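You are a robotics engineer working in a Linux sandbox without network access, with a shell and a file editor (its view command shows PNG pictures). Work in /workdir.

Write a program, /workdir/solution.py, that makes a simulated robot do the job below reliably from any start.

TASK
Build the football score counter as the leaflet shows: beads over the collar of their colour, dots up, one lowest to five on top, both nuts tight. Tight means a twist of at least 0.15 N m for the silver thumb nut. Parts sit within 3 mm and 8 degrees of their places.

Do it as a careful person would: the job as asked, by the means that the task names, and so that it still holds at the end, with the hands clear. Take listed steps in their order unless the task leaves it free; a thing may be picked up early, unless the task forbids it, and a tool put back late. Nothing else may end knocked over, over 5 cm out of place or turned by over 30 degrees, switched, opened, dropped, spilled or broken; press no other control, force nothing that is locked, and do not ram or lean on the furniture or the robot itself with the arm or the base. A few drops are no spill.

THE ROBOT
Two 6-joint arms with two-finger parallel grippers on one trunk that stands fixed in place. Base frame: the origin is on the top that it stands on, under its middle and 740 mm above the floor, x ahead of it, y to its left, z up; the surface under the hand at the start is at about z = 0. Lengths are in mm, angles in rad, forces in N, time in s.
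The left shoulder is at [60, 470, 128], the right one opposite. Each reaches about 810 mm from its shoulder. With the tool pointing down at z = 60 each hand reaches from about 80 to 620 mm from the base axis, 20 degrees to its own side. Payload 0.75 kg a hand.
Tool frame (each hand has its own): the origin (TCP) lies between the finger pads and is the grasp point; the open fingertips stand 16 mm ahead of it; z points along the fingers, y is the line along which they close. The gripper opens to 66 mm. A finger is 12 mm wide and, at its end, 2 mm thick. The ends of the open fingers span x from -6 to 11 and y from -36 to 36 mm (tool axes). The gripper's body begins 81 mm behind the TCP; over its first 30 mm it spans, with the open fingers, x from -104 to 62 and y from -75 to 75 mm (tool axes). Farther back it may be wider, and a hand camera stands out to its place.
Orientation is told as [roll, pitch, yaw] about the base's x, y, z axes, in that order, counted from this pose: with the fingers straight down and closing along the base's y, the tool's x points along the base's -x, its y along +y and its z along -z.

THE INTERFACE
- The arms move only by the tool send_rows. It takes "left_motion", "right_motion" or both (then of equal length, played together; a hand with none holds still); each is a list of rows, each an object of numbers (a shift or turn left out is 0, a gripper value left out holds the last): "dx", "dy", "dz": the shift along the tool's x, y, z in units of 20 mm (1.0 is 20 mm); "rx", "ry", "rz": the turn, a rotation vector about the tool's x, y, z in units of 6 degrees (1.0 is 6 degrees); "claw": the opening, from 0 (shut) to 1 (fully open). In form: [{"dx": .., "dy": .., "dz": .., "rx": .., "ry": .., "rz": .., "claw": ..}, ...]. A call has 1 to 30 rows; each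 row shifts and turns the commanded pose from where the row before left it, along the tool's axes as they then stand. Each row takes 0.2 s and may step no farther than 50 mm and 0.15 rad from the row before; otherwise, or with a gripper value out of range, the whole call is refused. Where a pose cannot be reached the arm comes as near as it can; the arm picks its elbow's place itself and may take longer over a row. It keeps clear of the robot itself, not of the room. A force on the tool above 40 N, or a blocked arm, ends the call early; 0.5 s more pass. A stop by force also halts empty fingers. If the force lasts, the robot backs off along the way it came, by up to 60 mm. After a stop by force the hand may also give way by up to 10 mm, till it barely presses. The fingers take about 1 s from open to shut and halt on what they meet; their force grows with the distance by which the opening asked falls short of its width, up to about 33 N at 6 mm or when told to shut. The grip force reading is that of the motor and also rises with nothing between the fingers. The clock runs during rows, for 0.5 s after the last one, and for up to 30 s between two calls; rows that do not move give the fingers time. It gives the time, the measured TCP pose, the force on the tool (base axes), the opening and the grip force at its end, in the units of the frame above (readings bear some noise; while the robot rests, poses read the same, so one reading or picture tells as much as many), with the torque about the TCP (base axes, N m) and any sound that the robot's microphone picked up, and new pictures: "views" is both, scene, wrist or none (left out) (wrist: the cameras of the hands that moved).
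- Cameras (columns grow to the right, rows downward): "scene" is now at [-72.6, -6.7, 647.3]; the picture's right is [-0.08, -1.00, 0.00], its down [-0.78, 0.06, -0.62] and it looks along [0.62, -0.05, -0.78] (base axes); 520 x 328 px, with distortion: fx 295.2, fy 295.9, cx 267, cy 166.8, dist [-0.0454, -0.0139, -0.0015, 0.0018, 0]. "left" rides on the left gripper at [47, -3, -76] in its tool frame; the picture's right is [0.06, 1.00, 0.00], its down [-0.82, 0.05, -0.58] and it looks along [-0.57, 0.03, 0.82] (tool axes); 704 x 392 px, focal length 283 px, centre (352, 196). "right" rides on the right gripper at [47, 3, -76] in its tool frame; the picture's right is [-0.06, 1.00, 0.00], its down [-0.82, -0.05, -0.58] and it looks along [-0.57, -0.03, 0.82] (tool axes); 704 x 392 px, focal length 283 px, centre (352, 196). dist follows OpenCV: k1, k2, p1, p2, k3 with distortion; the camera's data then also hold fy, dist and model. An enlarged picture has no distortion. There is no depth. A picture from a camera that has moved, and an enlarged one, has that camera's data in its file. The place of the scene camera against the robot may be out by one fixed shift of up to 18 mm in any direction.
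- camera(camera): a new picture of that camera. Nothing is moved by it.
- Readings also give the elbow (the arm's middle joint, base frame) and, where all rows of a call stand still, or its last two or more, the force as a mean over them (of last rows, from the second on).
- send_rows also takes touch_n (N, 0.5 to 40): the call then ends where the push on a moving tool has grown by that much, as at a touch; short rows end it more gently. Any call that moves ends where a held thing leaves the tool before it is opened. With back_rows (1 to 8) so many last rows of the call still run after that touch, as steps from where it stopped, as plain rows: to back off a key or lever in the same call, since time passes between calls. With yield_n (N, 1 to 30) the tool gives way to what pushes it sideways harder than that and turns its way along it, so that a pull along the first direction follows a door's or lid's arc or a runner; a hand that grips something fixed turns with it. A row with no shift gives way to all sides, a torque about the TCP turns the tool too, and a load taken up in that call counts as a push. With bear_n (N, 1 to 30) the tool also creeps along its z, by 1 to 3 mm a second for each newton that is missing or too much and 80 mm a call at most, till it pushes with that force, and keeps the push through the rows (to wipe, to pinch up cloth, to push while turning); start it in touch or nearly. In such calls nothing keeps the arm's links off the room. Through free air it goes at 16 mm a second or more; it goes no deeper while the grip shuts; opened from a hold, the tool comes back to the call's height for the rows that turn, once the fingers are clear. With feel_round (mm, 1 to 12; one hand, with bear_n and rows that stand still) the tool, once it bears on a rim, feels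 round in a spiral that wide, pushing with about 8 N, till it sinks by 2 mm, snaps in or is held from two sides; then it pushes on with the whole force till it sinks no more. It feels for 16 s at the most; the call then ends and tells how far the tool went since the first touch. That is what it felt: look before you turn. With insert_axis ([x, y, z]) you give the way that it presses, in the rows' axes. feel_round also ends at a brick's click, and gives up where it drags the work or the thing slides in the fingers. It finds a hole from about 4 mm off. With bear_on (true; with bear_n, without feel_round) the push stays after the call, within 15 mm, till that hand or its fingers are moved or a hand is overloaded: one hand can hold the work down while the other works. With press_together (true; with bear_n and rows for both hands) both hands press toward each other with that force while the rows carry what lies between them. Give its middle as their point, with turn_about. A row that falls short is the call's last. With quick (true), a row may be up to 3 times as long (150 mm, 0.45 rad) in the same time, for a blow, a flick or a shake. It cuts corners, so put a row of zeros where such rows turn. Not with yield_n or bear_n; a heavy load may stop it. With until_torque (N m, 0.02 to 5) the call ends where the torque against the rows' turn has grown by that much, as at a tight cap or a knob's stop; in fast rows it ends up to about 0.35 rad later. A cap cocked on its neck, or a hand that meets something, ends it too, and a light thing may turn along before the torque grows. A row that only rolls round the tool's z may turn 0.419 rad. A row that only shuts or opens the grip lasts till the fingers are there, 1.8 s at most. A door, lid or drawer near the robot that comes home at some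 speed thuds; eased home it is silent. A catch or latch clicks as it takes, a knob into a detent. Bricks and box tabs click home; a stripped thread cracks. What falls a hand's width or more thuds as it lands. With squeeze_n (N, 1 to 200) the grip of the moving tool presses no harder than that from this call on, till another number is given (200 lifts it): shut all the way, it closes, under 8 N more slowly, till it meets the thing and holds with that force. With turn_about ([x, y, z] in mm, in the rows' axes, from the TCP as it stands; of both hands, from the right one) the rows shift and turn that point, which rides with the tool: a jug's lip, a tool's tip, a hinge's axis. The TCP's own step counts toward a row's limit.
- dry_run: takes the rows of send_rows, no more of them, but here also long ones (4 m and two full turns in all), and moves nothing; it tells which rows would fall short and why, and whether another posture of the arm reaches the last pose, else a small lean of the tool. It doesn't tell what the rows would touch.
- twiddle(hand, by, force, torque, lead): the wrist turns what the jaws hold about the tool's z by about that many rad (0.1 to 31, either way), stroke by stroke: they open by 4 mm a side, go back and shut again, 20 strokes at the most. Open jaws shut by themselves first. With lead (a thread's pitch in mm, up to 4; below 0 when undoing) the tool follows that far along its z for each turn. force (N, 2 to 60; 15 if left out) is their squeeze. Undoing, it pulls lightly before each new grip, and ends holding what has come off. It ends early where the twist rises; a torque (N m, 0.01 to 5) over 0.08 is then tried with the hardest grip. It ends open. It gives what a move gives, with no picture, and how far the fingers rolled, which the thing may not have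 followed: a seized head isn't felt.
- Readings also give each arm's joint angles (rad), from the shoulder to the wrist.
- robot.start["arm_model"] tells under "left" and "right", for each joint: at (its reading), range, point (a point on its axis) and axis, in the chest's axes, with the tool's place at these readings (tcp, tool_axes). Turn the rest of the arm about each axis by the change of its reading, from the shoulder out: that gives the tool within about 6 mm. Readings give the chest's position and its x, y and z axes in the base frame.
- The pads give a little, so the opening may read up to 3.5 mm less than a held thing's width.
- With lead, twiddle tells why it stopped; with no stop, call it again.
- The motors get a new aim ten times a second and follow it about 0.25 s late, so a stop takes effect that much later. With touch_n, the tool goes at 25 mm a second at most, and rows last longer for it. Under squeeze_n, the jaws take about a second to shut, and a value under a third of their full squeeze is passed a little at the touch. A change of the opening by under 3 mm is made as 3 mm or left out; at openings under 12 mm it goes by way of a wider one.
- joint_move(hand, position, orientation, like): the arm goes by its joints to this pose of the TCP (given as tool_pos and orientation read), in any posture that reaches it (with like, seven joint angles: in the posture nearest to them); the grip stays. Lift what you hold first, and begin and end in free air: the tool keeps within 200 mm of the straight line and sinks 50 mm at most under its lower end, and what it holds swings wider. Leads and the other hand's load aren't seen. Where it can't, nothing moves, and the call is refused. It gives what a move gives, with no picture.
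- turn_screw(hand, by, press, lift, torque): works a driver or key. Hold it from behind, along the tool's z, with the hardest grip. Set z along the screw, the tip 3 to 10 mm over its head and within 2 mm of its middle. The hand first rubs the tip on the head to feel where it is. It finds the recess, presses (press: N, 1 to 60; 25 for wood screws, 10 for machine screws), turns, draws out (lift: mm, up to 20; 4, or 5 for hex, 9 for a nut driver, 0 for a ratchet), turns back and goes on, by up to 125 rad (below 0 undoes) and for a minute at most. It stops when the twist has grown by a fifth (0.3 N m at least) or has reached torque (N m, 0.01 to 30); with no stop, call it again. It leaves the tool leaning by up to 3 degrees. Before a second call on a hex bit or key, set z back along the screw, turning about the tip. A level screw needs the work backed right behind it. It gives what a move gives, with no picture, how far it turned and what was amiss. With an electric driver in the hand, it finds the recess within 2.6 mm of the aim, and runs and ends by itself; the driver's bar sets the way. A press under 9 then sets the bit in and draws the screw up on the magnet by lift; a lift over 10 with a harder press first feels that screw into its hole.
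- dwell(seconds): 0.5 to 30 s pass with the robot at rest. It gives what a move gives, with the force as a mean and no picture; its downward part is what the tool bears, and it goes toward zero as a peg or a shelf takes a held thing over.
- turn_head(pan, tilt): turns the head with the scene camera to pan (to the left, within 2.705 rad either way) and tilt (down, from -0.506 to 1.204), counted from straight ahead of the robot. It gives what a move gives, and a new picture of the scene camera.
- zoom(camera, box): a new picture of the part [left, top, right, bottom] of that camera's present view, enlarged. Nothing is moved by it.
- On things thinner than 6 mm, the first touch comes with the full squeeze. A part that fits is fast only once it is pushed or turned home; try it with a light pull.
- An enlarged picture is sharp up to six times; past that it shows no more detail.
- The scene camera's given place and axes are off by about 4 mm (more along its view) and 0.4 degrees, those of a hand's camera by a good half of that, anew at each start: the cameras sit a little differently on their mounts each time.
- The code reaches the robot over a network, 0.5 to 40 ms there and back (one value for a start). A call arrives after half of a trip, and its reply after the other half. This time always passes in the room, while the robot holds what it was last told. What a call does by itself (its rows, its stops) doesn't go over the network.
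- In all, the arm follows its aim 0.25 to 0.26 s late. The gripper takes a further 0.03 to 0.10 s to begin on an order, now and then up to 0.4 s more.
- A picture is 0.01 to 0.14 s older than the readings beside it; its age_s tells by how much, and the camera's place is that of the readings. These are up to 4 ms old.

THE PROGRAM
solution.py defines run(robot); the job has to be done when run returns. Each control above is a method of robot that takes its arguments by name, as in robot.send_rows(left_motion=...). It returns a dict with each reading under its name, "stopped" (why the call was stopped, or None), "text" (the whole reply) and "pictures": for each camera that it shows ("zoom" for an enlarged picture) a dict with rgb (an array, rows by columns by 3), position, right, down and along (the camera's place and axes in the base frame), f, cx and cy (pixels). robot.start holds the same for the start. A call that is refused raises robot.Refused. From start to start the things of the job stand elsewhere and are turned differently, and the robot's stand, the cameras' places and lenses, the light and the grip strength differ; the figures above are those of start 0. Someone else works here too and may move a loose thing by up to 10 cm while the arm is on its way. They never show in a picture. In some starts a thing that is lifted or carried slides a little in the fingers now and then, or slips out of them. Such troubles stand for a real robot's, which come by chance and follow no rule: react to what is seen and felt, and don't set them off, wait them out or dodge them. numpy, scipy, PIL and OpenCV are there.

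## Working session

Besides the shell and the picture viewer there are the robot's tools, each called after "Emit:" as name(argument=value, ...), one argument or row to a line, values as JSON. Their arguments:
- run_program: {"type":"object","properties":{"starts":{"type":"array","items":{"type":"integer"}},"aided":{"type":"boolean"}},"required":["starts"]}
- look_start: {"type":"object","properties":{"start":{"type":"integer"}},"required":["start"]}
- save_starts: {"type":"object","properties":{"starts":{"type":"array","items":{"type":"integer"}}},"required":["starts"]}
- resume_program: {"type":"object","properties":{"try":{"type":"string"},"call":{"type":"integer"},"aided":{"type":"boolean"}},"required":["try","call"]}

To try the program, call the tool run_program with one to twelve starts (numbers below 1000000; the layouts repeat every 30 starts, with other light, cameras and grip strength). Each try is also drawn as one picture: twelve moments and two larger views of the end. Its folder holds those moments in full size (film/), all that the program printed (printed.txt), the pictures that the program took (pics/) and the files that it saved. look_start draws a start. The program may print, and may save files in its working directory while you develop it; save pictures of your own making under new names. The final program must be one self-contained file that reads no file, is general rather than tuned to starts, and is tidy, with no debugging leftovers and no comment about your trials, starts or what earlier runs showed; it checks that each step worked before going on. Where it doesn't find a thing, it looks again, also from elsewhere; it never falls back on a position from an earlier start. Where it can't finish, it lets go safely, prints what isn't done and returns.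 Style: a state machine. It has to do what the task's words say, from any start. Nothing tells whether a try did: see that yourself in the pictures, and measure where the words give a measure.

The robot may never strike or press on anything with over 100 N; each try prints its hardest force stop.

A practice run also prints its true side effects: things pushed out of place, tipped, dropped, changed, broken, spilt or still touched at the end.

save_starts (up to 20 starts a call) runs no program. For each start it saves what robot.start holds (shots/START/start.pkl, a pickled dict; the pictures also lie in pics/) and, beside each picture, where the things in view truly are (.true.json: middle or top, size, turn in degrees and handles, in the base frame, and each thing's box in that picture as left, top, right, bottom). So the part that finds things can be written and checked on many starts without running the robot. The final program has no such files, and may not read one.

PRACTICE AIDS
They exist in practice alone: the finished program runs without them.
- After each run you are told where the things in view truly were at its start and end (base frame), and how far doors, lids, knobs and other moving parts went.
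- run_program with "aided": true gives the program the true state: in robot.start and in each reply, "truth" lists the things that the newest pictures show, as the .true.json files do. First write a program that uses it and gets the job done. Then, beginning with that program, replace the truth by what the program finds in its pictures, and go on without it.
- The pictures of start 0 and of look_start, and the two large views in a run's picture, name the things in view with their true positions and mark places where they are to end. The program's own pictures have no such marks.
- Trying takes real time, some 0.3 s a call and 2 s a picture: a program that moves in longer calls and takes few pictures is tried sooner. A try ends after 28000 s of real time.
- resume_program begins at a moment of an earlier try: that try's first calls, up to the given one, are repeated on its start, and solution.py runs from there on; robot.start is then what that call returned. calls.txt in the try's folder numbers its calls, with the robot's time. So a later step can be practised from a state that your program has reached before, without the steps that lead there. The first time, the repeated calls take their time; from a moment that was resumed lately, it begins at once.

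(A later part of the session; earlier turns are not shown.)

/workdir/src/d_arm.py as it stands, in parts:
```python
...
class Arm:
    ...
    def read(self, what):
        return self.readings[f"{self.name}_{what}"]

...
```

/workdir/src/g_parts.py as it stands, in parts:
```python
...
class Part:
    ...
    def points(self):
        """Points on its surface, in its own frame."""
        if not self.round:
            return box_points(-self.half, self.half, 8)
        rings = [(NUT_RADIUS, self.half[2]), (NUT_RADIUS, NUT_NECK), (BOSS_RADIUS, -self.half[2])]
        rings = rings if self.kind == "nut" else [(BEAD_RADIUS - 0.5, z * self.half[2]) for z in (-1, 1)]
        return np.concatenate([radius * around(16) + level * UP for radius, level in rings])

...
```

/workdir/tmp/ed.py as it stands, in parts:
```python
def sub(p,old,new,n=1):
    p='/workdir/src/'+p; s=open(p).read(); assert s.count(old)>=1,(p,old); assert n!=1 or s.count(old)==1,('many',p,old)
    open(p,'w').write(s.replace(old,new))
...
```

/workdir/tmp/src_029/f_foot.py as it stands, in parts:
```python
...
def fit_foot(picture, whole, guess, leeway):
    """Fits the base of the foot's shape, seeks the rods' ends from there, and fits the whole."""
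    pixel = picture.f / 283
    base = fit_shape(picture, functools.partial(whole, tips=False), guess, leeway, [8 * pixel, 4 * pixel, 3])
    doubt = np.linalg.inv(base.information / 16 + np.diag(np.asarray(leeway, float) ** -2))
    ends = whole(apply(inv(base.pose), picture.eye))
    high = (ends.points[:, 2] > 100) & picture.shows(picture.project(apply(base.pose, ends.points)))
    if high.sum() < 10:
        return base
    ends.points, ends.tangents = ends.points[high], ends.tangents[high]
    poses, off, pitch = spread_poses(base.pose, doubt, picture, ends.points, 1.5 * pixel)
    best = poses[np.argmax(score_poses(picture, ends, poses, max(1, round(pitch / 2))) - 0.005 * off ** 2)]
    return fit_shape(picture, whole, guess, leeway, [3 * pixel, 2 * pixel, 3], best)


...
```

```bash
cd /workdir && cat src/b_edges.py && cat dev/load.py && cat build.py && cat tmp/ed.py && cat tmp/sum.sh
```

```text
# ---------------------------------------------------------------- pictures and edge fitting

# The change of Lab colour that an edge shows from inside to outside; zeros stand for any change.
ANY, RED, BLUE, LIGHTER, DARKER = range(5)
EDGE_COLOUR = np.array([[0, 0, 0], [0, -1.6, 0], [0, -0.4, 1.5], [1, 0, 0], [-1, 0, 0]], np.float32)
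CHROMA_WEIGHT = np.array([1, 1.7, 1.7], np.float32)


def shot_pose(shot):
    axes = np.stack([shot["right"], shot["down"], shot["along"]], 1)
    return pose(Rotation.from_matrix(axes).as_matrix(), shot["position"])


class Picture:
    """A pinhole picture; `pose` is the camera's place (right, down, along) in the base frame."""

    def __init__(self, shot):
        rgb = np.ascontiguousarray(shot["rgb"])
        self.f, self.centre = float(shot["f"]), np.array([shot["cx"], shot["cy"]], float) - 0.5
        if shot.get("dist") is not None:
            lens = np.array([[self.f, 0, self.centre[0]], [0, shot["fy"], self.centre[1]], [0, 0, 1]])
            plain = lens.copy()
            plain[1, 1] = self.f
            rgb = cv2.undistort(rgb, lens, np.asarray(shot["dist"], float), None, plain)
        self.rgb = rgb
        self.lab = cv2.cvtColor(rgb.astype(np.float32) / 255, cv2.COLOR_RGB2Lab)
        self.size = np.array(rgb.shape[1::-1])
        self.pose = shot_pose(shot)
        self.hidden = np.zeros(rgb.shape[:2], bool)
        self._grain = {}

    def pixels(self, points):
        """Pixels of points given in the camera's frame."""
        return self.f * points[..., :2] / np.maximum(points[..., 2:], 1.0) + self.centre

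    @property
    def eye(self):
        return self.pose[:3, 3]

    def project(self, points):
        return self.pixels(apply(inv(self.pose), points))

    def ray(self, pixel):
        flat = (np.asarray(pixel, float) - self.centre) / self.f
        return unit(np.concatenate([flat, np.ones(flat.shape[:-1] + (1,))], -1)) @ self.pose[:3, :3].T

    def at_height(self, pixel, z):
        ray = self.ray(pixel)
        return self.eye + ray * (z - self.eye[2]) / np.minimum(ray[..., 2:], -1e-3)

    def shows(self, pixels, margin=2):
        inside = np.all((pixels >= margin) & (pixels <= self.size - 1 - margin), -1)
        index = np.clip(np.rint(pixels), 0, self.size - 1).astype(int)
        return inside & ~self.hidden[index[..., 1], index[..., 0]]

    def hull(self, points, grow=0.0):
        """The mask of the hull of these points (base frame), grown by so many mm."""
        mask = np.zeros(self.hidden.shape, np.uint8)
        seen = apply(inv(self.pose), points)
        seen = seen[seen[:, 2] > 5]
        if len(seen) > 2:
            corners = cv2.convexHull(np.rint(np.clip(self.pixels(seen), -2e4, 2e4)).astype(np.int32))
            cv2.fillConvexPoly(mask, corners, 1)
            cv2.polylines(mask, [corners], True, 1, int(np.clip(2 * grow * self.f / seen[:, 2].max(), 1, 200)))
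        return mask > 0

    def behind(self, blocks, grow=0.0):
        """The mask of what these blocks cover."""
        return functools.reduce(np.logical_or, [self.hull(block.corners(), grow) for block in blocks], self.hidden & False)

    def grain(self, blur):
        """Two channels that hold strength and doubled direction of the edges, smoothed by `blur`."""
        if "sharp" not in self._grain:
            smooth = cv2.GaussianBlur(self.lab * CHROMA_WEIGHT, (0, 0), 1.0)
            dx, dy = (cv2.Sobel(smooth, cv2.CV_32F, k, 1 - k, scale=0.125) for k in (1, 0))
            xx, yy, xy = (dx * dx).sum(2), (dy * dy).sum(2), (dx * dy).sum(2)
            self._grain["sharp"] = np.dstack([xx - yy, 2 * xy]) / (xx + yy + 2.0 ** 2)[..., None]
        if blur not in self._grain:
            free = self._grain["sharp"] * ~self.hidden[..., None]
            self._grain[blur] = cv2.GaussianBlur(free, (0, 0), blur) * np.float32(np.hypot(1, blur / 1.6))
        return self._grain[blur]

    def sample(self, pixels, image=None):
        """Colours at a 2-d array of pixels."""
        return cv2.remap(self.lab if image is None else image, pixels.astype(np.float32), None,
                         cv2.INTER_LINEAR, borderMode=cv2.BORDER_REPLICATE)


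class Edges:
    """Points on the edges of a shape, with tangents, outward directions, kinds and group names."""

    def __init__(self):
        self.parts = []

    def add(self, points, tangents, outward, kind, group, keep=None):
        rows = np.concatenate(np.broadcast_arrays(points, tangents, outward), 1)
        rows = rows if keep is None else rows[keep]
        self.parts.append((rows, kind, group))

    def circle(self, centre, radius, count, kind, group, keep=None):
        """A level circle; keep(outward, points) picks the part that is in sight."""
        out = around(count)
        points = np.asarray(centre) + radius * out
        self.add(points, np.cross(UP, out), out, kind, group, None if keep is None else keep(out, points))

    def line(self, a, b, outward, count, kind, group):
        share = (np.arange(count)[:, None] + 0.5) / count
        self.add(a + (b - a) * share, unit(b - a), outward, kind, group)

    def flanks(self, eye, centre, radius, low, high, count, kind, group):
        """The two outlines of an upright cylinder."""
        to_eye = (eye - centre) * [1, 1, 0]
        cos = radius / max(norm(to_eye), 1e-6)
        if cos < 0.8:
            for side in (-1, 1):
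                out = cos * unit(to_eye) + side * np.sqrt(1 - cos * cos) * np.cross(UP, unit(to_eye))
                foot = np.asarray(centre) * [1, 1, 0] + radius * out
                self.line(foot + low * UP, foot + high * UP, out, count, kind, group)

    def outline(self, eye, corners, count, kind, group):
        """The outline of the convex body that has these corners."""
        seen = (corners - eye) @ swing(UP, -eye)
        flat = seen[:, :2] / seen[:, 2:]
        loop = cv2.convexHull(flat.astype(np.float32), returnPoints=False).ravel()
        loop = np.r_[loop, loop[0]]
        way = np.r_[0, np.cumsum(np.linalg.norm(np.diff(flat[loop], axis=0), axis=1))]
        before, points, after = (np.stack([np.interp((np.arange(count) + lag) / count % 1, way / way[-1], values)
                                           for values in corners[loop].T], 1) for lag in (0.2, 0.5, 0.8))
        self.add(points, unit(after - before), unit(points - corners.mean(0)), kind, group)

    def done(self, keep=None):
        rows = np.concatenate([p[0] for p in self.parts])
        self.kind = np.concatenate([np.full(len(p[0]), p[1]) for p in self.parts])
        self.group = np.concatenate([np.full(len(p[0]), p[2]) for p in self.parts])
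        if keep is not None:
            mask = keep(rows[:, :3], self.group)
            rows, self.kind, self.group = rows[mask], self.kind[mask], self.group[mask]
        self.points, self.tangents, self.outward = rows[:, :3], rows[:, 3:6], rows[:, 6:]
        return self


def behind_cylinder(eye, points, centre, radius, low, high):
    """Which points an upright cylinder hides from the eye."""
    way = eye - points
    rise = np.where(np.abs(way[:, 2]) < 1e-6, 1e-6, way[:, 2])
    first, last = np.sort(np.stack([low - points[:, 2], high - points[:, 2]]) / rise, 0).clip(0, 1)
    offset = (np.asarray(centre) - points)[:, :2]
    nearest = np.clip((offset * way[:, :2]).sum(1) / ((way[:, :2] ** 2).sum(1) + 1e-9), first, last)
    return (last > first) & (np.linalg.norm(way[:, :2] * nearest[:, None] - offset, axis=1) < radius)


def edge_normals(picture, seen, edges):
    """Pixels and outward normals of edges whose shape stands at `seen` in the camera's frame."""
    points = apply(seen, edges.points)
    pixels = picture.pixels(points)
    along = unit(picture.pixels(points + 0.1 * edges.tangents @ seen[:3, :3].T) - pixels)
    normals = np.stack([along[:, 1], -along[:, 0]], 1)
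    out = picture.pixels(points + 0.1 * edges.outward @ seen[:3, :3].T) - pixels
    return pixels, normals * np.where((normals * out).sum(1) < 0, -1, 1)[:, None]


def edge_profiles(picture, pixels, normals, kinds, reach):
    """The strength of the wanted colour change along each normal, and the offsets in pixels."""
    step = 0.5 if reach <= 6 else 1.0
    offsets = np.arange(-np.ceil(reach) - 4, np.ceil(reach) + 4.01, step)
    line = pixels[:, None] + offsets[None, :, None] * normals[:, None]
    aside = normals[:, None, ::-1] * [1, -1]
    colours = sum(picture.sample(line + shift * aside) for shift in (-1.5, -0.5, 0.5, 1.5)) / 4
    change = ndimage.gaussian_filter1d(colours, 1.0 / step, axis=1, order=1) / step
    strength = np.where((kinds == ANY)[:, None], np.linalg.norm(change * CHROMA_WEIGHT, axis=2),
                        np.einsum("nsc,nc->ns", change, EDGE_COLOUR[kinds]))
    keep = np.abs(offsets) <= reach + 1
    return (strength * picture.shows(line))[:, keep].clip(0), offsets[keep]


def edge_candidates(strength, offsets, most=4):
    """Offsets and weights (0 to 1) of the strongest peaks of each profile."""
    left, mid, right = strength[:, :-2], strength[:, 1:-1], strength[:, 2:]
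    height = np.where((mid > left) & (mid >= right) & (left > 0) & (right > 0), mid, 0)
    best = np.argsort(-height, axis=1)[:, :most]
    left, mid, right, height = (np.take_along_axis(a, best, 1) for a in (left, mid, right, height))
    fine = 0.5 * (left - right) / np.minimum(left - 2 * mid + right, -1e-6)
    where = offsets[1:-1][best] + fine.clip(-0.5, 0.5) * (offsets[1] - offsets[0])
    power = np.maximum(height - 0.7, 0) ** 2
    return where, power / (power + 2.0 ** 2) * (0.5 + 0.5 * height / (height[:, :1] + 1e-6))


def score_poses(picture, edges, poses, blur):
    """How well each of these poses (base frame) lays the edges onto edges of the picture."""
    seen = (inv(picture.pose) @ np.asarray(poses)).astype(np.float32)
    turn = seen[:, :3, :3].transpose(0, 2, 1)
    points = edges.points.astype(np.float32) @ turn + seen[:, None, :3, 3]
    pixels = picture.pixels(points)
    tangents = edges.tangents.astype(np.float32) @ turn
    u, v = np.moveaxis(tangents[..., :2] * points[..., 2:] - points[..., :2] * tangents[..., 2:], -1, 0)
    grain = picture.sample(pixels, picture.grain(blur))
    match = (grain[..., 0] * (v * v - u * u) - grain[..., 1] * 2 * u * v) / (u * u + v * v + 1e-9)
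    match = np.where(edges.group == "calm", -np.hypot(grain[..., 0], grain[..., 1]), match)
    return (match * picture.shows(pixels)).sum(1) / max((edges.group != "calm").sum(), 1)


def spread_poses(centre, covariance, picture, points, pitch, sigmas=3.0, most=3000):
    """A grid of poses round `centre`, so fine that the points' pixels move by about `pitch`."""
    root = np.linalg.cholesky(covariance)
    base = picture.project(apply(centre, points))
    moves = np.stack([(picture.project(apply(nudged(centre, 0.01 * step), points)) - base).ravel() * 100
                      for step in root.T], 1) / np.sqrt(len(points))
    _, sizes, ways = np.linalg.svd(moves, full_matrices=False)
    while True:
        counts = np.floor(sigmas * sizes / pitch + 0.5).astype(int)
        if np.prod(2 * counts + 1.0) <= 2 * most:
            break
        pitch *= 1.15
    grid = np.array(list(itertools.product(*[np.arange(-n, n + 1) * pitch / max(s, 1e-9)
                                             for n, s in zip(counts, sizes)])))
    grid = grid[np.linalg.norm(grid, axis=1) <= sigmas]
    steps = grid @ ways @ root.T
    poses = np.tile(np.eye(4), (len(steps), 1, 1))
    poses[:, :3, :3] = Rotation.from_rotvec(steps[:, 3:]).as_matrix() @ centre[:3, :3]
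    poses[:, :3, 3] = centre[:3, 3] + steps[:, :3]
    return poses, np.linalg.norm(grid, axis=1), pitch


class Fit:
    """A shape's pose as fitted to a picture, with the share of each edge group that was found."""

    def __init__(self, where, information, edges, support):
        self.pose, self.information = where, information
        self.edges, self.support = edges, support

    def found(self, *groups):
        """(mean support, number of points in sight) of these groups, or of all."""
        mask = np.isfinite(self.support)
        if groups:
            mask &= np.isin(self.edges.group, groups)
        return (float(self.support[mask].mean()) if mask.any() else 0.0), int(mask.sum())

    def quality(self):
        """The mean support, lessened where few points are in sight."""
        support, count = self.found()
        return support * count / (count + 10)


def fit_shape(picture, shape, guess, leeway, reaches, begin=None):
    """Refines the pose `guess` (base frame) of shape(eye) -> Edges in a picture.

    leeway is the spread of the guess: six sigmas (mm, rad) or a covariance.
    reaches lists how far edges are sought in each round, in pixels."""
    leeway = np.asarray(leeway, float)
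    prior = np.diag(leeway ** -2) if leeway.ndim == 1 else np.linalg.inv(leeway)
    to_camera, where = inv(picture.pose), guess if begin is None else begin
    for reach in reaches:
        edges = shape(apply(inv(where), picture.eye))
        pixels, normals = edge_normals(picture, to_camera @ where, edges)
        use = picture.shows(pixels, 3) & ~np.isin(edges.group, ("streaks", "calm"))
        support = np.full(len(use), np.nan)
        if use.sum() < 8:
            return Fit(where, prior, edges, support)
        pixels, normals, points = pixels[use], normals[use], edges.points[use]
        offsets, weights = edge_candidates(*edge_profiles(picture, pixels, normals, edges.kind[use], reach))
        for width in np.geomspace(0.6 * reach, max(0.2 * reach, 0.6), 5):
            arms = points @ where[:3, :3].T
            seen = apply(to_camera, arms + where[:3, 3])
            misses = offsets - ((picture.pixels(seen) - pixels) * normals).sum(1, keepdims=True)
            shares = weights * np.exp(-0.5 * (misses / width) ** 2)
            trust = shares.sum(1) / (shares.sum(1) + 0.15)
            miss = (shares * misses).sum(1) / (shares.sum(1) + 1e-9)
            depth = np.maximum(seen[:, 2:], 1.0)
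            slope = picture.f / depth * np.c_[normals, -(normals * seen[:, :2] / depth).sum(1)]
            slope = slope @ to_camera[:3, :3]
            jacobian = np.c_[slope, np.cross(arms, slope)]
            weighted = jacobian.T * trust / (2.0 * width) ** 2
            information = weighted @ jacobian + prior
            where = nudged(where, np.linalg.solve(information, weighted @ miss + prior @ gap(where, guess)))
        support[use] = (weights * np.exp(-0.5 * (misses / 1.2) ** 2)).max(1)
    return Fit(where, information, edges, support)
import glob,json,pickle,os,sys,cv2,numpy as np
PIXEL_SHIFT=0.5
for _f in sorted(glob.glob('/workdir/src/*.py')): exec(compile(open(_f).read(),_f,'exec'))
def shot(png):
    d=json.load(open(png[:-4]+'.json')); d={k:(np.array(v) if isinstance(v,list) else v) for k,v in d.items()}
    d['rgb']=cv2.imread(png)[:,:,::-1].copy(); return d
def draw(pic,fit,scale=1,im=None):
    if im is None: im=cv2.resize(pic.rgb[:,:,::-1].copy(),None,fx=scale,fy=scale,interpolation=cv2.INTER_CUBIC)
    px=pic.project(apply(fit.pose,fit.edges.points))
    for p,s in zip(px,fit.support):
        if abs(p).max()>5000: continue
        c=(128,128,128) if not np.isfinite(s) else (0,255,255) if s>.35 else (255,0,255)
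        cv2.circle(im,tuple(np.rint(((p+.5)*scale-.5)*16).astype(int)),12,c,-1,cv2.LINE_AA,4)
    return im
def sheet(ims,cols,out='/workdir/tmp/m.png',scale=1):
    h=max(i.shape[0] for i in ims); w=max(i.shape[1] for i in ims); Ts=[]
    for i in ims:
        t=np.zeros((h,w,3),np.uint8); t[:i.shape[0],:i.shape[1]]=i; Ts.append(t)
    while len(Ts)%cols: Ts.append(Ts[0]*0)
    im=np.vstack([np.hstack(Ts[i:i+cols]) for i in range(0,len(Ts),cols)])
    if scale!=1: im=cv2.resize(im,None,fx=scale,fy=scale,interpolation=cv2.INTER_AREA)
    cv2.imwrite(out,im)
def label(im,t,y=14):
    cv2.putText(im,t,(3,y),0,0.45,(0,0,0),3); cv2.putText(im,t,(3,y),0,0.45,(255,255,255),1); return im
np.set_printoptions(precision=2,suppress=True,linewidth=170)
def pics(run,t0=0,t1=1e9):
    """(time, kind, file) of the pictures that a run took between two times"""
    L=[l.split() for l in open('/workdir/runs/%s/calls.txt'%run)]
    L=[l for l in L if len(l)>3 and l[3] in('turn_head','camera','zoom')]
    F=sorted((f for f in glob.glob('/workdir/runs/%s/pics/*.png'%run) if '/000_' not in f),key=lambda f:int(os.path.basename(f).split('_')[0]))
    return [(float(l[1]),l[3],f) for l,f in zip(L,F) if t0<=float(l[1])<=t1]
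def head_shift(run):
    import re
    l=[l for l in open('/workdir/runs/%s/log.txt'%run) if l.startswith('  off')][-1]
    return np.array(re.search(r'shift \[(.*?)\]',l).group(1).split(),float)
def tiles(run,t):
    """TopView of the first survey after time t"""
    P=pics(run,t); k=next(i for i,p in enumerate(P) if p[1]=='camera' and 'scene' in p[2])
    ps=[Picture(shot(p[2])) for p in P[k:k+7]]
    for p in ps: p.pose=shifted(p.pose,head_shift(run))
    return TopView(ps)
"""usage: build.py [dev script ...]; with none, the final program (DEV lines stripped)"""
import glob,sys,re
text=''.join(open(f).read().rstrip('\n')+'\n\n' for f in sorted(glob.glob('/workdir/src/*.py'))).rstrip('\n')+'\n'
if len(sys.argv)>1:
    for f in [a for a in sys.argv[1:] if a!='dev']: text+='\n\n'+open(f).read()
else:
    text=''.join(l for l in text.splitlines(True) if not l.rstrip().endswith('# DEV'))
compile(text,'solution.py','exec')
open('/workdir/solution.py','w').write(text); print(text.count('\n'),'lines')
def sub(p,old,new,n=1):
    p='/workdir/src/'+p; s=open(p).read(); assert s.count(old)>=1,(p,old); assert n!=1 or s.count(old)==1,('many',p,old)
    open(p,'w').write(s.replace(old,new))
def between(p,a,b,new):
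    p='/workdir/src/'+p; s=open(p).read(); i=s.index(a); j=s.index(b,i+1) if b else len(s)
    open(p,'w').write(s[:i]+new+s[j:])
#!/bin/bash
# usage: sum.sh NNN : short digest of the logs of a batch
for r in /workdir/runs/$1_*; do echo "== $(basename $r) $(tail -1 $r/printed.txt | cut -c1-60)"; grep -h "TROUBLE\|REPLY\|  shift\|  lay" $r/log.txt | grep -v "REPLY.*stopped in row" | sed 's/stopped in row [0-9]* ([a-z]* hand): //; s/; the commanded.*//; s/  */ /g; s/\.[0-9][0-9]*//g' | cut -c1-140 | head -${2:-14}; done
```

```bash
cd /workdir && python - <<'E'
exec(open('tmp/ed.py').read())
sub('f_foot.py',"    ends.points, ends.tangents = ends.points[high], ends.tangents[high]\n","    ends.points, ends.tangents, ends.group = ends.points[high], ends.tangents[high], ends.group[high]\n")
E
grep -n "score_poses\|\.points, .*\.tangents *=" src/*.py; cat src/a_geometry.py src/c_shapes.py src/d_arm.py
```

```text
src/b_edges.py:189:def score_poses(picture, edges, poses, blur):
src/f_foot.py:35:    best = poses[np.argmax(score_poses(picture, ends, poses, max(1, round(pitch / 2))) - 0.005 * off ** 2)]
src/g_parts.py:31:        scores = score_poses(picture, shape(-sight @ turn), poses, blur)
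src/h_survey.py:139:        scores = score_poses(self, edges.done(), ends, 2) if ends else [0]
import collections
import contextlib
import copy
import enum
import functools
import itertools

import cv2
import numpy as np
from scipy import ndimage
from scipy.optimize import least_squares
from scipy.spatial.transform import Rotation

cv2.setNumThreads(1)
np.set_printoptions(precision=2, suppress=True, linewidth=200)  # DEV
def log(*a, loud=False):  # DEV
    t = ' '.join('%.2f' % x if isinstance(x, (float, np.floating)) else str(x) for x in a)  # DEV
    open('log.txt', 'a').write(t + '\n')  # DEV
    if loud: print(t)  # DEV

# ---------------------------------------------------------------- geometry

X_AXIS, Y_AXIS, UP = np.eye(3)
TOOL_DOWN = np.diag([-1.0, 1.0, -1.0])
RAD = np.pi / 180


def norm(v):
    return float(np.linalg.norm(v))


def unit(v):
    v = np.asarray(v, float)
    return v / np.maximum(np.linalg.norm(v, axis=-1, keepdims=True), 1e-12)


def rot(vector):
    return cv2.Rodrigues(np.asarray(vector, float).reshape(3))[0]


def rotvec(matrix):
    return Rotation.from_matrix(matrix).as_rotvec()


def pose(rotation=None, position=(0, 0, 0)):
    m = np.eye(4)
    if rotation is not None:
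        m[:3, :3] = rotation
    m[:3, 3] = position
    return m


def inv(m):
    return pose(m[:3, :3].T, -m[:3, :3].T @ m[:3, 3])


def apply(m, points):
    return np.asarray(points, float) @ m[:3, :3].T + m[:3, 3]


def shifted(m, by):
    return pose(m[:3, :3], m[:3, 3] + by)


def nudged(m, step):
    """The pose shifted by step[:3] and turned by step[3:] about its own origin (outer axes)."""
    return pose(rot(step[3:]) @ m[:3, :3], m[:3, 3] + step[:3])


def gap(a, b):
    """The step that nudges pose a onto pose b."""
    return np.r_[b[:3, 3] - a[:3, 3], rotvec(b[:3, :3] @ a[:3, :3].T)]


def angle(a, b):
    return float(np.arccos(np.clip(unit(a) @ unit(b), -1, 1)))


def swing(a, b):
    """The smallest rotation that takes direction a to direction b."""
    axis = np.cross(a, b)
    if norm(axis) < 1e-9:
        axis = np.cross(a, [0.6, 0.8, 0.0])
    return rot(unit(axis) * angle(a, b))


def heading(yaw):
    return np.array([np.cos(yaw), np.sin(yaw), 0.0])


def around(count):
    """Level unit vectors, evenly spread."""
    a = (np.arange(count) + 0.5) * 2 * np.pi / count
    return np.stack([np.cos(a), np.sin(a), 0 * a], 1)

# ---------------------------------------------------------------- the shapes of the parts

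# The foot's frame lies on the table under its middle; x points from the red rod to the blue one.
FOOT_HALF, FOOT_HEIGHT = np.array([60.0, 41.0]), 19.7
COLLAR_RADIUS, COLLAR_TOP, PILE_BASE = 22.17, 23.5, 25.0
RODS = {"red": np.array([-32.0, 0, 0]), "blue": np.array([32.0, 0, 0])}
ROD_RADIUS, SHOULDER, THREAD_RADIUS, ROD_TOP = 4.96, 164.4, 3.0, 187.0
BEAD_RADIUS, BEAD_HEIGHT = 16.0, 18.0
BAR_HALF = np.array([60.0, 18.0, 7.0])
BAR_TOP = SHOULDER + 2 * BAR_HALF[2]
NUT_RADIUS, NUT_HEIGHT = 14.3, 19.0


def foot_shape(eye, stacks, barred, nuts, tips):
    """Edges of the foot with the beads, the bar and the nuts that it carries; without `tips`, of its base alone."""
    edges = Edges()
    for axis, side in itertools.product((0, 1), (-1, 1)):
        out, along = side * np.eye(3)[axis], np.eye(3)[1 - axis] * (FOOT_HALF[1 - axis] - 4)
        beyond = eye @ out - FOOT_HALF[axis]
        if beyond < 0 or beyond > 0.5 * eye[2]:
            middle = out * FOOT_HALF[axis] + UP * (FOOT_HEIGHT - 0.2 if beyond < 0 else 2.35)
            edges.line(middle - along, middle + along, out, int(FOOT_HALF[1 - axis] / 2), ANY, "box")
    piles = {colour: PILE_BASE + count * BEAD_HEIGHT for colour, count in stacks.items()}
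    for colour, rod in RODS.items():
        edges.circle(rod + UP * COLLAR_TOP, COLLAR_RADIUS, 48, RED if colour == "red" else BLUE, "collar")
        if tips:
            edges.flanks(eye, rod, ROD_RADIUS, max(60, piles[colour] + 4), SHOULDER - 2, 24, ANY, "rod")
        if tips and colour not in nuts:
            bare = BAR_TOP if barred else SHOULDER
            edges.flanks(eye, rod, THREAD_RADIUS, bare + 1.5, ROD_TOP - 2, 8 if barred else 12, ANY, "tip")
            edges.circle(rod + UP * SHOULDER, ROD_RADIUS, 24, ANY, "shoulder")
            edges.circle(rod + UP * (ROD_TOP - 1.29), 2.9, 20, ANY, "tip", lambda out, _: out @ (eye - rod) < 0)
            edges.circle(rod + UP * ROD_TOP, 1.98, 16, ANY, "tip")

    def in_sight(points, groups):
        seen = np.ones(len(points), bool)
        for colour, rod in RODS.items():
            own = np.linalg.norm((points - rod)[:, :2], axis=1) < 5.5
            seen &= own | ~behind_cylinder(eye, points, rod, ROD_RADIUS + 1, 0, ROD_TOP)
            seen &= (groups != "shoulder") | ~behind_cylinder(eye, points, rod, 3.3, SHOULDER, ROD_TOP)
            if stacks[colour]:
                seen &= ~behind_cylinder(eye, points, rod, BEAD_RADIUS + 1.5, COLLAR_TOP, piles[colour])
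            if colour in nuts:
                seen &= ~behind_cylinder(eye, points, rod, NUT_RADIUS + 1, BAR_TOP, BAR_TOP + NUT_HEIGHT)
        for level in SHOULDER + BAR_HALF[2] * np.arange(3) if barred else ():
            crossing = points + (eye - points) * (level - points[:, 2:]) / (eye[2] - points[:, 2:])
            seen &= (points[:, 2] > level) | np.any(np.abs(crossing[:, :2]) > BAR_HALF[:2] + 2, 1)
        return seen

    return edges.done(in_sight)


# The frames of the loose parts lie in their middles, with z toward the dots or the nut's head.
BEAD_CORNERS = np.concatenate([radius * around(64) + side * level * UP for side in (-1, 1)
                               for radius, level in ((BEAD_RADIUS, 7.0), (15.52, 7.8), (14.6, 9.0))])
BORE_RADIUS, DOT_RING, DOT_RADIUS = 5.63, 10.53, 2.73
NUT_CORE, NUT_RIB, NUT_NECK, BOSS_RADIUS = 13.63, 0.7, -2.76, 7.33
NUT_HALO = np.concatenate([radius * around(24) + level * UP for radius, level in ((17, 12), (17, -5), (9.5, -12))])


def bead_shape(eye, colour, dots=0):
    edges, side = Edges(), unit(eye)[2]
    edges.outline(eye, BEAD_CORNERS, 72, RED if colour == "red" else BLUE, "outline")
    if abs(side) > 0.25:
        edges.circle(np.sign(side) * 8.35 * UP, BORE_RADIUS, 32, ANY, "hole", lambda out, _: out @ unit(eye) < 0.55)
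    for k in range(dots if side > 0.25 else 0):
        edges.circle(DOT_RING * heading(2 * np.pi * k / dots) + 9.23 * UP, DOT_RADIUS, 14, DARKER, "dots")
    return edges.done()


def nut_shape(eye, ribs=False):
    """Edges of a nut: with `ribs` exact, else smooth and with the streaks that the ribs mirror."""
    edges, side = Edges(), unit(eye)[2]
    top, neck, bottom, boss, core = NUT_HEIGHT / 2, NUT_NECK, -NUT_HEIGHT / 2, BOSS_RADIUS, NUT_CORE
    marks = [(0, 1, 0), (0.25, 0.5, -0.6), (0.5, 0, 0), (0.75, 0.5, 0.6)] if ribs else [(0, 0.3, 0), (0.5, 0.3, 0)]

    def broadside(out, points, all_round):
        near = ((eye - points) * out).sum(1) > 0
        return (near | all_round) & (np.abs(np.cross(UP, out) @ unit(eye)) < 0.93)

    for level, way in ((top, 1), (neck, -1)):
        facing = way * (eye[2] - level) > 0
        for phase, height, slope in marks:
            out = around(24) @ spin(2, (phase - 0.5) * np.pi / 12).T
            points = (core + height * NUT_RIB) * out + (level - way * (0.55 if height else 0.15)) * UP
            edges.add(points, unit(np.cross(UP, out) + slope * out), out, ANY, "rim" if facing else "wall",
                      broadside(out, points, facing and abs(side) > 0.25))
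    if abs(side) < 0.95:
        edges.flanks(eye, 0 * UP, core + 0.8 * NUT_RIB, neck + 0.5, top - 0.5, int(7 - 5 * side ** 2), ANY, "wall")
        edges.flanks(eye, 0 * UP, boss, bottom + 0.5, neck - 0.5, 4, ANY, "boss")
    edges.circle(bottom * UP, boss - 0.2, 32, ANY, "boss", functools.partial(broadside, all_round=side < -0.25))
    if abs(side) > 0.2:
        edges.circle((top - 0.4 if side > 0 else bottom + 1) * UP, 3.37, 32, LIGHTER, "hole")
    if not ribs:
        out = around(24)
        for level in (neck + 3.5, top - 3.5):
            edges.add(core * out + level * UP, UP, out, ANY, "streaks", out @ unit(eye) > 0.45)
        if abs(side) > 0.4:
            edges.add(10.5 * out + (top if side > 0 else neck) * UP, out, np.cross(UP, out), ANY, "streaks")
        edges.outline(eye, NUT_HALO, 30, ANY, "calm")

    def in_sight(points, groups):
        covered = np.where(groups == "boss", behind_cylinder(eye, points, 0 * UP, NUT_RADIUS, neck, top),
                           behind_cylinder(eye, points, 0 * UP, boss, bottom, neck))
        return np.isin(groups, ("hole", "calm")) | ~covered

    return edges.done(in_sight)


def bar_shape(eye):
    edges, half = Edges(), BAR_HALF - 0.22
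    for axis, a, b in itertools.product(range(3), (-1, 1), (-1, 1)):
        along, first, second = np.roll(np.eye(3), -axis, 0) * [[1], [a], [b]]
        middle = (first + second) * half
        facing = [(eye - middle) @ normal > 0 for normal in (first, second)]
        if any(facing):
            edges.line(middle - along * (half - 1.5), middle + along * (half - 1.5), second if facing[0] else first,
                       int(half[axis] / 3) + 1, ANY, "crease" if all(facing) else "outline")
    for rod in RODS.values() if abs(unit(eye)[2]) > 0.3 else ():
        edges.circle(rod + np.sign(eye[2]) * 6.5 * UP, 3.7, 16, LIGHTER, "hole")
    return edges.done()

# ---------------------------------------------------------------- the arms

JOINTS = [0, 1, 3, 4, 5, 6]
FULL_OPENING = 66.0
SWIVEL = 1.31    # so far the shoulder may turn toward the trunk
# A joint hangs off its aim by SAG for each N m of load, and friction holds it back by TRAIL (rad).
SAG = np.array([0, 4.3, 1.5, 0, 0, 0]) / 1000
TRAIL, TRAIL_GROWTH = np.array([[2.5, 10, 7.5, 2.5, 3.5, 3.3], [0, 1.8, 0, 0, 0, 0]]) / 1000
RUN_UP = np.array([13, 52, 30, 18, 22, 18]) / 1000
# What the readings do not tell: joint offsets, give under load (rad per N m), the camera's mount.
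OFFSETS, GIVE, MOUNT = slice(0, 6), slice(6, 12), slice(12, 18)
FAULTS_MEAN = np.r_[np.zeros(6), np.array([0, 0.15, 0.2, 0.5, 0.5, 0]) * RAD, np.zeros(6)]
FAULTS_SPREAD = np.r_[np.array([1, 1, 1, 2, 2, 2, 1e-3, 0.08, 0.1, 0.25, 0.25, 1e-3]) * RAD,
                      np.full(3, 2.5), np.full(3, 0.25 * RAD)]


class Trouble(Exception):
    """A step did not work out."""


class Blocked(Trouble):
    """A move was not begun, since there is no way for it."""


def spin(axis, angles):
    """Rotations about the x, y or z axis (0, 1 or 2) for an array of angles."""
    i, j = (axis + 1) % 3, (axis + 2) % 3
    m = np.zeros(np.shape(angles) + (3, 3))
    m[..., axis, axis] = 1
    m[..., i, i] = m[..., j, j] = np.cos(angles)
    m[..., j, i] = np.sin(angles)
    m[..., i, j] = -m[..., j, i]
    return m


class Linkage:
    """The kinematics of one arm; all methods take arrays of postures or poses."""

    def __init__(self, model, chest):
        point = np.array(model["point"]) + chest
        side = np.sign(model["axis"][0][2])
        self.signs = np.array([side, 1, 1, side, 1, side])
        self.shoulder, upper = point[1], point[3] - point[1]
        self.upper, self.fore = norm(upper), norm(point[5] - point[3])
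        self.hand = norm(np.array(model["tcp"]) + chest - point[5])
        self.bend = np.arctan2(upper @ heading(side * model["at"][0]), upper[2]) - model["at"][1]
        self.limits = np.array(model["range"])[JOINTS].T + [[0.12], [-0.12]]
        self.limits[0, 2], self.limits[0, 4] = self.bend + 0.23, 0.25    # clear of the singular postures
        self.limits[:, 0] = -SWIVEL, SWIVEL    # clear of the trunk

    def links(self, q):
        """Poses of the upper arm (at the shoulder), the forearm (at the elbow) and the tool."""
        q = np.moveaxis(np.asarray(q, float), -1, 0)
        frames = np.zeros((3,) + q.shape[1:] + (4, 4))
        frames[..., 3, 3] = 1
        upper, fore, tool = frames
        swivel = spin(2, q[0])
        upper[..., :3, :3] = swivel @ spin(1, q[1] + self.bend)
        fore[..., :3, :3] = swivel @ spin(1, q[1] + q[2]) @ spin(2, q[3])
        tool[..., :3, :3] = fore[..., :3, :3] @ spin(1, q[4]) @ spin(2, q[5])
        upper[..., :3, 3] = self.shoulder
        fore[..., :3, 3] = self.shoulder + self.upper * upper[..., :3, 2]
        tool[..., :3, 3] = fore[..., :3, 3] + self.fore * fore[..., :3, 2] + self.hand * tool[..., :3, 2]
        return upper, fore, tool

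    def tool(self, q):
        return self.links(q)[2]

    def posture(self, tools):
        """Joint angles with the elbow up; a pose out of reach comes out with the arm straight."""
        tools = np.asarray(tools, float)
        x, y, z = np.moveaxis(tools[..., :3, 3] - self.hand * tools[..., :3, 2] - self.shoulder, -1, 0)
        cos = (x * x + y * y + z * z - self.upper ** 2 - self.fore ** 2) / (2 * self.upper * self.fore)
        elbow = np.arccos(np.clip(cos, -1, 1))
        lean = np.arctan2(np.hypot(x, y), z) - np.arctan2(self.fore * np.sin(elbow),
                                                          self.upper + self.fore * np.cos(elbow))
        swivel = np.arctan2(y, x)
        m = np.swapaxes(spin(2, swivel) @ spin(1, lean + elbow), -1, -2) @ tools[..., :3, :3]
        return np.stack([swivel, lean - self.bend, elbow + self.bend, np.arctan2(m[..., 1, 2], m[..., 0, 2]),
                         np.arccos(np.clip(m[..., 2, 2], -1, 1)), np.arctan2(m[..., 2, 1], -m[..., 2, 0])], -1)

    def allows(self, q, spare=0.0):
        return np.all((q >= self.limits[0] + spare) & (q <= self.limits[1] - spare), -1) & (np.abs(q[..., 3]) < 1.7)

    def loads(self, q):
        """Rough torques (N m) of the arm's weight about its joints."""
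        upper, fore, tool = self.links(q)
        elbow = fore[..., :3, 3]
        wrist = elbow + self.fore * fore[..., :3, 2]
        hand = tool[..., :3, 3] - 10 * tool[..., :3, 0] - 120 * tool[..., :3, 2]

        def torque(axis, pivot, *masses):
            return sum((axis * np.cross(at - pivot, -0.00981 * kg * UP)).sum(-1) for kg, at in masses)

        outer = [(0.7, (elbow + wrist) / 2), (0.8, hand)]
        shoulder = torque(upper[..., :3, 1], self.shoulder, (0.8, (self.shoulder + elbow) / 2), *outer)
        return np.stack([0 * shoulder, shoulder, torque(upper[..., :3, 1], elbow, *outer),
                         torque(fore[..., :3, 2], wrist, outer[1]), torque(fore[..., :3, 1], wrist, outer[1]),
                         0 * shoulder], -1)

    def jacobian(self, q, point):
        """Shift of a point of the tool, and turn of the tool, for a change of each joint."""
        here = self.tool(q) @ pose(None, point)
        return np.stack([gap(here, m @ pose(None, point)) for m in self.tool(q + 1e-5 * np.eye(6))], 1) / 1e-5


class Arm:
    """One arm. Postures and poses are true ones, that is, corrected by the faults found so far."""

    def __init__(self, robot, name, readings):
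        self.robot, self.name, self.readings = robot, name, readings
        self.linkage = Linkage(robot.start["arm_model"][name], np.round(robot.start["chest position"]))
        self.faults = FAULTS_MEAN.copy()
        self.aim = self.read_tool()
        self.lens = inv(self.aim) @ shot_pose(robot.start["pictures"][name])
        self.synced = False
        self.pulling = np.zeros(6)    # the way each joint was last drawn
        self.part, self.hold = None, None    # what it holds, and that part's pose in the tool's frame
        self.way_out = None    # the pose to draw back to while the hand is among things
        self.failed = []    # postures at which the present step went wrong

    def read(self, what):
        return self.readings[f"{self.name}_{what}"]

    def read_tool(self):
        return pose(Rotation.from_euler("xyz", self.read("orientation")).as_matrix() @ TOOL_DOWN,
                    self.read("tool_pos"))

    def bending(self, q, faults=None):
        faults = self.faults if faults is None else faults
        return faults[OFFSETS] + faults[GIVE] * self.linkage.loads(q)

    def true_posture(self, read_tool, faults=None):
        q = self.linkage.posture(read_tool)
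        return q + self.bending(q, faults)

    def as_read(self, q):
        return q - self.bending(q - self.bending(q))

    def mount(self, faults=None):
        """The camera's pose in the tool's frame."""
        return nudged(self.lens, (self.faults if faults is None else faults)[MOUNT])

    @property
    def posture(self):
        return self.true_posture(self.read_tool())

    @property
    def tool(self):
        return self.linkage.tool(self.posture)

    @property
    def opening(self):
        return float(self.read("opening"))

    def note(self, reply):
        if reply.get("heard") or (reply["stopped"] and "torque" not in reply["stopped"]): log("REPLY", reply["time_s"], self.name, reply["stopped"], reply.get("heard"))  # DEV
        self.readings.update({key: value for key, value in reply.items() if key != "pictures"})
        return reply

    def step_to(self, aim):
        """A short move by the joints. It is more exact than rows, and leaves the aim known."""
        self.aim = self.linkage.tool(aim)
        turn = Rotation.from_matrix(self.aim[:3, :3] @ TOOL_DOWN).as_euler("xyz")
        reply = self.robot.joint_move(hand=self.name, position=self.aim[:3, 3].tolist(), orientation=turn.tolist())
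        self.synced = not self.note(reply)["stopped"]

    def sync(self):
        """Makes the aim known again after a stop, without moving the arm."""
        if not self.synced:
            self.pulling = np.zeros(6)
            self.step_to(self.lead(self.linkage.posture(self.read_tool()), 0))

    def lead(self, q, way):
        """The aim that draws each joint to q (as read) in the given way; a way of 0 just holds it."""
        loads = self.linkage.loads(q)
        return q - SAG * loads + way * (TRAIL + TRAIL_GROWTH * np.abs(loads))

    def rows_for(self, aims):
        tools = np.concatenate([[self.aim], self.linkage.tool(aims)])
        steps = [inv(a) @ b for a, b in zip(tools, tools[1:])]
        return [dict(zip(("dx", "dy", "dz", "rx", "ry", "rz"),
                         np.r_[step[:3, 3] / 20, rotvec(step[:3, :3]) / (6 * RAD)].tolist())) for step in steps]

    def accepts(self, path):
        """Whether the robot would follow these postures; only an arm that is much folded or swivelled needs asking."""
        path = np.asarray(path)
        if path[:, 2].max() < 2.3 and np.abs(path[:, 0]).max() < SWIVEL - 0.05:
            return True
        picks = np.linspace(0, len(path) - 1, min(len(path), 30)).round().astype(int)
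        rows = self.rows_for(self.lead(self.as_read(path[picks]), 0))
        return "short" not in self.robot.dry_run(**{f"{self.name}_motion": rows})["text"]

    def send(self, aims, claw=None, **options):
        """Sends the motors through these aims. Tells why it stopped early, if it did."""
        for first in range(0, len(aims), 30):
            part = aims[first:first + 30]
            rows = self.rows_for(part)
            if claw is not None:
                rows[0]["claw"] = float(np.clip(claw / FULL_OPENING, 0, 1))
            reply = self.note(self.robot.send_rows(**{f"{self.name}_motion": rows}, **options))
            self.aim = self.linkage.tool(part[-1])
            if reply["stopped"] or "short by" in reply["text"]:
                self.synced = False
                return reply["stopped"] or "it fell short"
        return None

    def follow(self, path, **options):
        """Goes through these postures, one a row, leading each joint by as much as it trails."""
        self.sync()
        path = self.as_read(np.asarray(path))
        at, ways = self.linkage.posture(self.read_tool()), []
        for q in path:
            moving = np.abs(q - at) > 0.001
            self.pulling = np.where(moving, np.sign(q - at), self.pulling)
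            at = np.where(moving, q, at)
            ways.append(0.8 * self.pulling)
        return self.send(self.lead(path, np.array(ways)), **options)

    def glide(self, goal, speed=60.0):
        """Moves the tool straight to a pose (mm/s)."""
        path = self.linkage.posture(straight(self.tool, goal, speed))
        stopped = self.follow(path)
        if stopped:
            raise Trouble(f"the {self.name} hand was stopped: {stopped}")

    def trim(self, goal):
        """Makes up for what a glide has fallen short of its goal by."""
        if norm(gap(self.tool, goal)[:3]) > 1.2:
            wanted, aim = self.as_read(self.linkage.posture(goal)), self.linkage.posture(self.aim)
            short = wanted - self.linkage.posture(self.read_tool())
            turning = (np.sign(short) != self.pulling) & (np.abs(short) > 0.003)
            aim = np.where(turning, self.lead(wanted, 0.8 * np.sign(short)), aim + short * (np.sign(short) == self.pulling))
            self.pulling = np.where(turning, np.sign(short), self.pulling)
            self.send(np.array([aim, aim]))

    def roll(self, by, step, **options):
        """Turns the hand about its own axis, `step` rad a row. Tells why it stopped early, if it did."""
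        self.sync()
        count = int(np.clip(np.ceil(abs(by) / step), 1, 30))
        reply = self.note(self.robot.send_rows(**{f"{self.name}_motion": [{"rz": by / count / (6 * RAD)}] * count}, **options))
        self.aim = self.aim @ pose(spin(2, by))
        self.synced = not reply["stopped"] and "short by" not in reply["text"]
        return reply["stopped"]

    def settle(self, goal, point=(0, 0, 0), aside=0.5, height=1.0, tries=5):
        """Brings a point of the tool to where the pose `goal` has it. Each try comes from above with
        a run-up of all joints, so that friction acts alike and the last miss can be made up for."""
        tip, wanted = pose(None, point), self.linkage.posture(goal)
        way = np.array([1, 1, 1, -1, -1, 1])
        aim = self.lead(self.as_read(wanted), way)
        for attempt in range(tries + 1):
            miss = gap(self.tool @ tip, goal @ tip)
            done = norm(miss[:2]) < aside and abs(miss[2]) < height and norm(miss[3:]) < 0.9 * RAD
            if done or attempt == tries:
                log('  settle', attempt, done, miss[:3])  # DEV
                return done
            if attempt:
                gain = np.repeat([1.0 if attempt == 1 else 0.7, 0.3], 3)
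                aim = aim + np.linalg.solve(self.linkage.jacobian(wanted, point), gain * miss)
            self.step_to(aim - way * RUN_UP)
            self.step_to(aim)
            self.pulling = way

    def grip(self, opening, squeeze=200):
        """Sets the fingers (mm, N), and waits for them."""
        self.sync()
        rows = [{"claw": float(np.clip(opening / FULL_OPENING, 0, 1))}, {}]
        self.synced = not self.note(self.robot.send_rows(**{f"{self.name}_motion": rows}, squeeze_n=squeeze))["stopped"]

    def let_go(self, opening):
        for _ in range(3):
            self.grip(opening)
            if self.opening > opening - 4:
                self.part = None
                return
        raise Trouble(f"the {self.name} fingers do not open")

    def holds(self, part):
        return abs(self.opening - part.width + 1) < 5

    def look(self, at=None, span=None):
        """A picture of the hand's camera; with `at` and `span`, enlarged round these mm of the room."""
        if at is None:
            shot = self.robot.camera(camera=self.name)["pictures"][self.name]
        else:
            seen = apply(inv(self.tool @ self.mount()), at)
            box = zoom_box(self.robot.start["pictures"][self.name], seen, span)
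            shot = self.robot.zoom(camera=self.name, box=box)["pictures"]["zoom"]
        picture = Picture(shot)
        picture.read_tool = picture.pose @ inv(self.lens)
        picture.tool = self.linkage.tool(self.true_posture(picture.read_tool))
        picture.pose = picture.tool @ self.mount()
        self.cover(picture)
        return picture

    def cover(self, picture, part=False):
        """Marks what the fingers, or else the part between them, hide in a picture of the hand's camera."""
        fingers = [finger_points(self.opening, 80, 2.0) * [1, side, 1] for side in (-1, 1)]
        for body in [apply(self.hold, 1.1 * self.part.points())] if part else fingers:
            picture.hidden |= picture.hull(apply(picture.pose @ inv(self.mount()), body), 0.7)


def zoom_box(shot, seen, span):
    """The part of a camera's view that shows `span` mm from top to bottom round a point of its frame."""
    size = np.array(shot["rgb"].shape[1::-1], float)
    depth = max(seen[2], 1.0)
    box = size * np.clip(shot["f"] * span / depth / size[1], 1 / 6, 1)
    corner = np.clip(shot["f"] * seen[:2] / depth + [shot["cx"], shot["cy"]] - box / 2, 0, size - box)
    return [float(value) for value in np.r_[corner, corner + box]]


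def finger_points(opening, pitch, grow=0.0):
    """Points on the finger at the tool's +y side, a wedge that grows toward its root."""
    points = []
    for share in np.linspace(0, 1, int(78 / pitch) + 2):
        wide, thick = 6 + 22 * share + grow, 2.5 + 20 * share + grow
        points += [(x, opening / 2 + y, 16 + grow - 78 * share)
                   for x in np.linspace(-wide, wide, int(2 * wide / pitch) + 2) for y in (-grow, thick)]
    return np.array(points)


def straight(start, goal, speed):
    """Poses for the rows of a straight move that slows down toward its end."""
    step = gap(start, goal)
    rows = int(np.ceil(max(norm(step[:3]) / speed, norm(step[3:]) / 0.4) * 5 * 1.3)) + 1
    return np.array([nudged(start, share * step) for share in eased(rows)])


def eased(rows):
    """Shares of the way for so many rows, with short steps at both ends."""
    middle = np.arange(rows) + 0.5
    steps = np.minimum(np.minimum(middle / 1.5, (rows - middle) / 2.5), 1)
    return np.cumsum(steps) / steps.sum()
```

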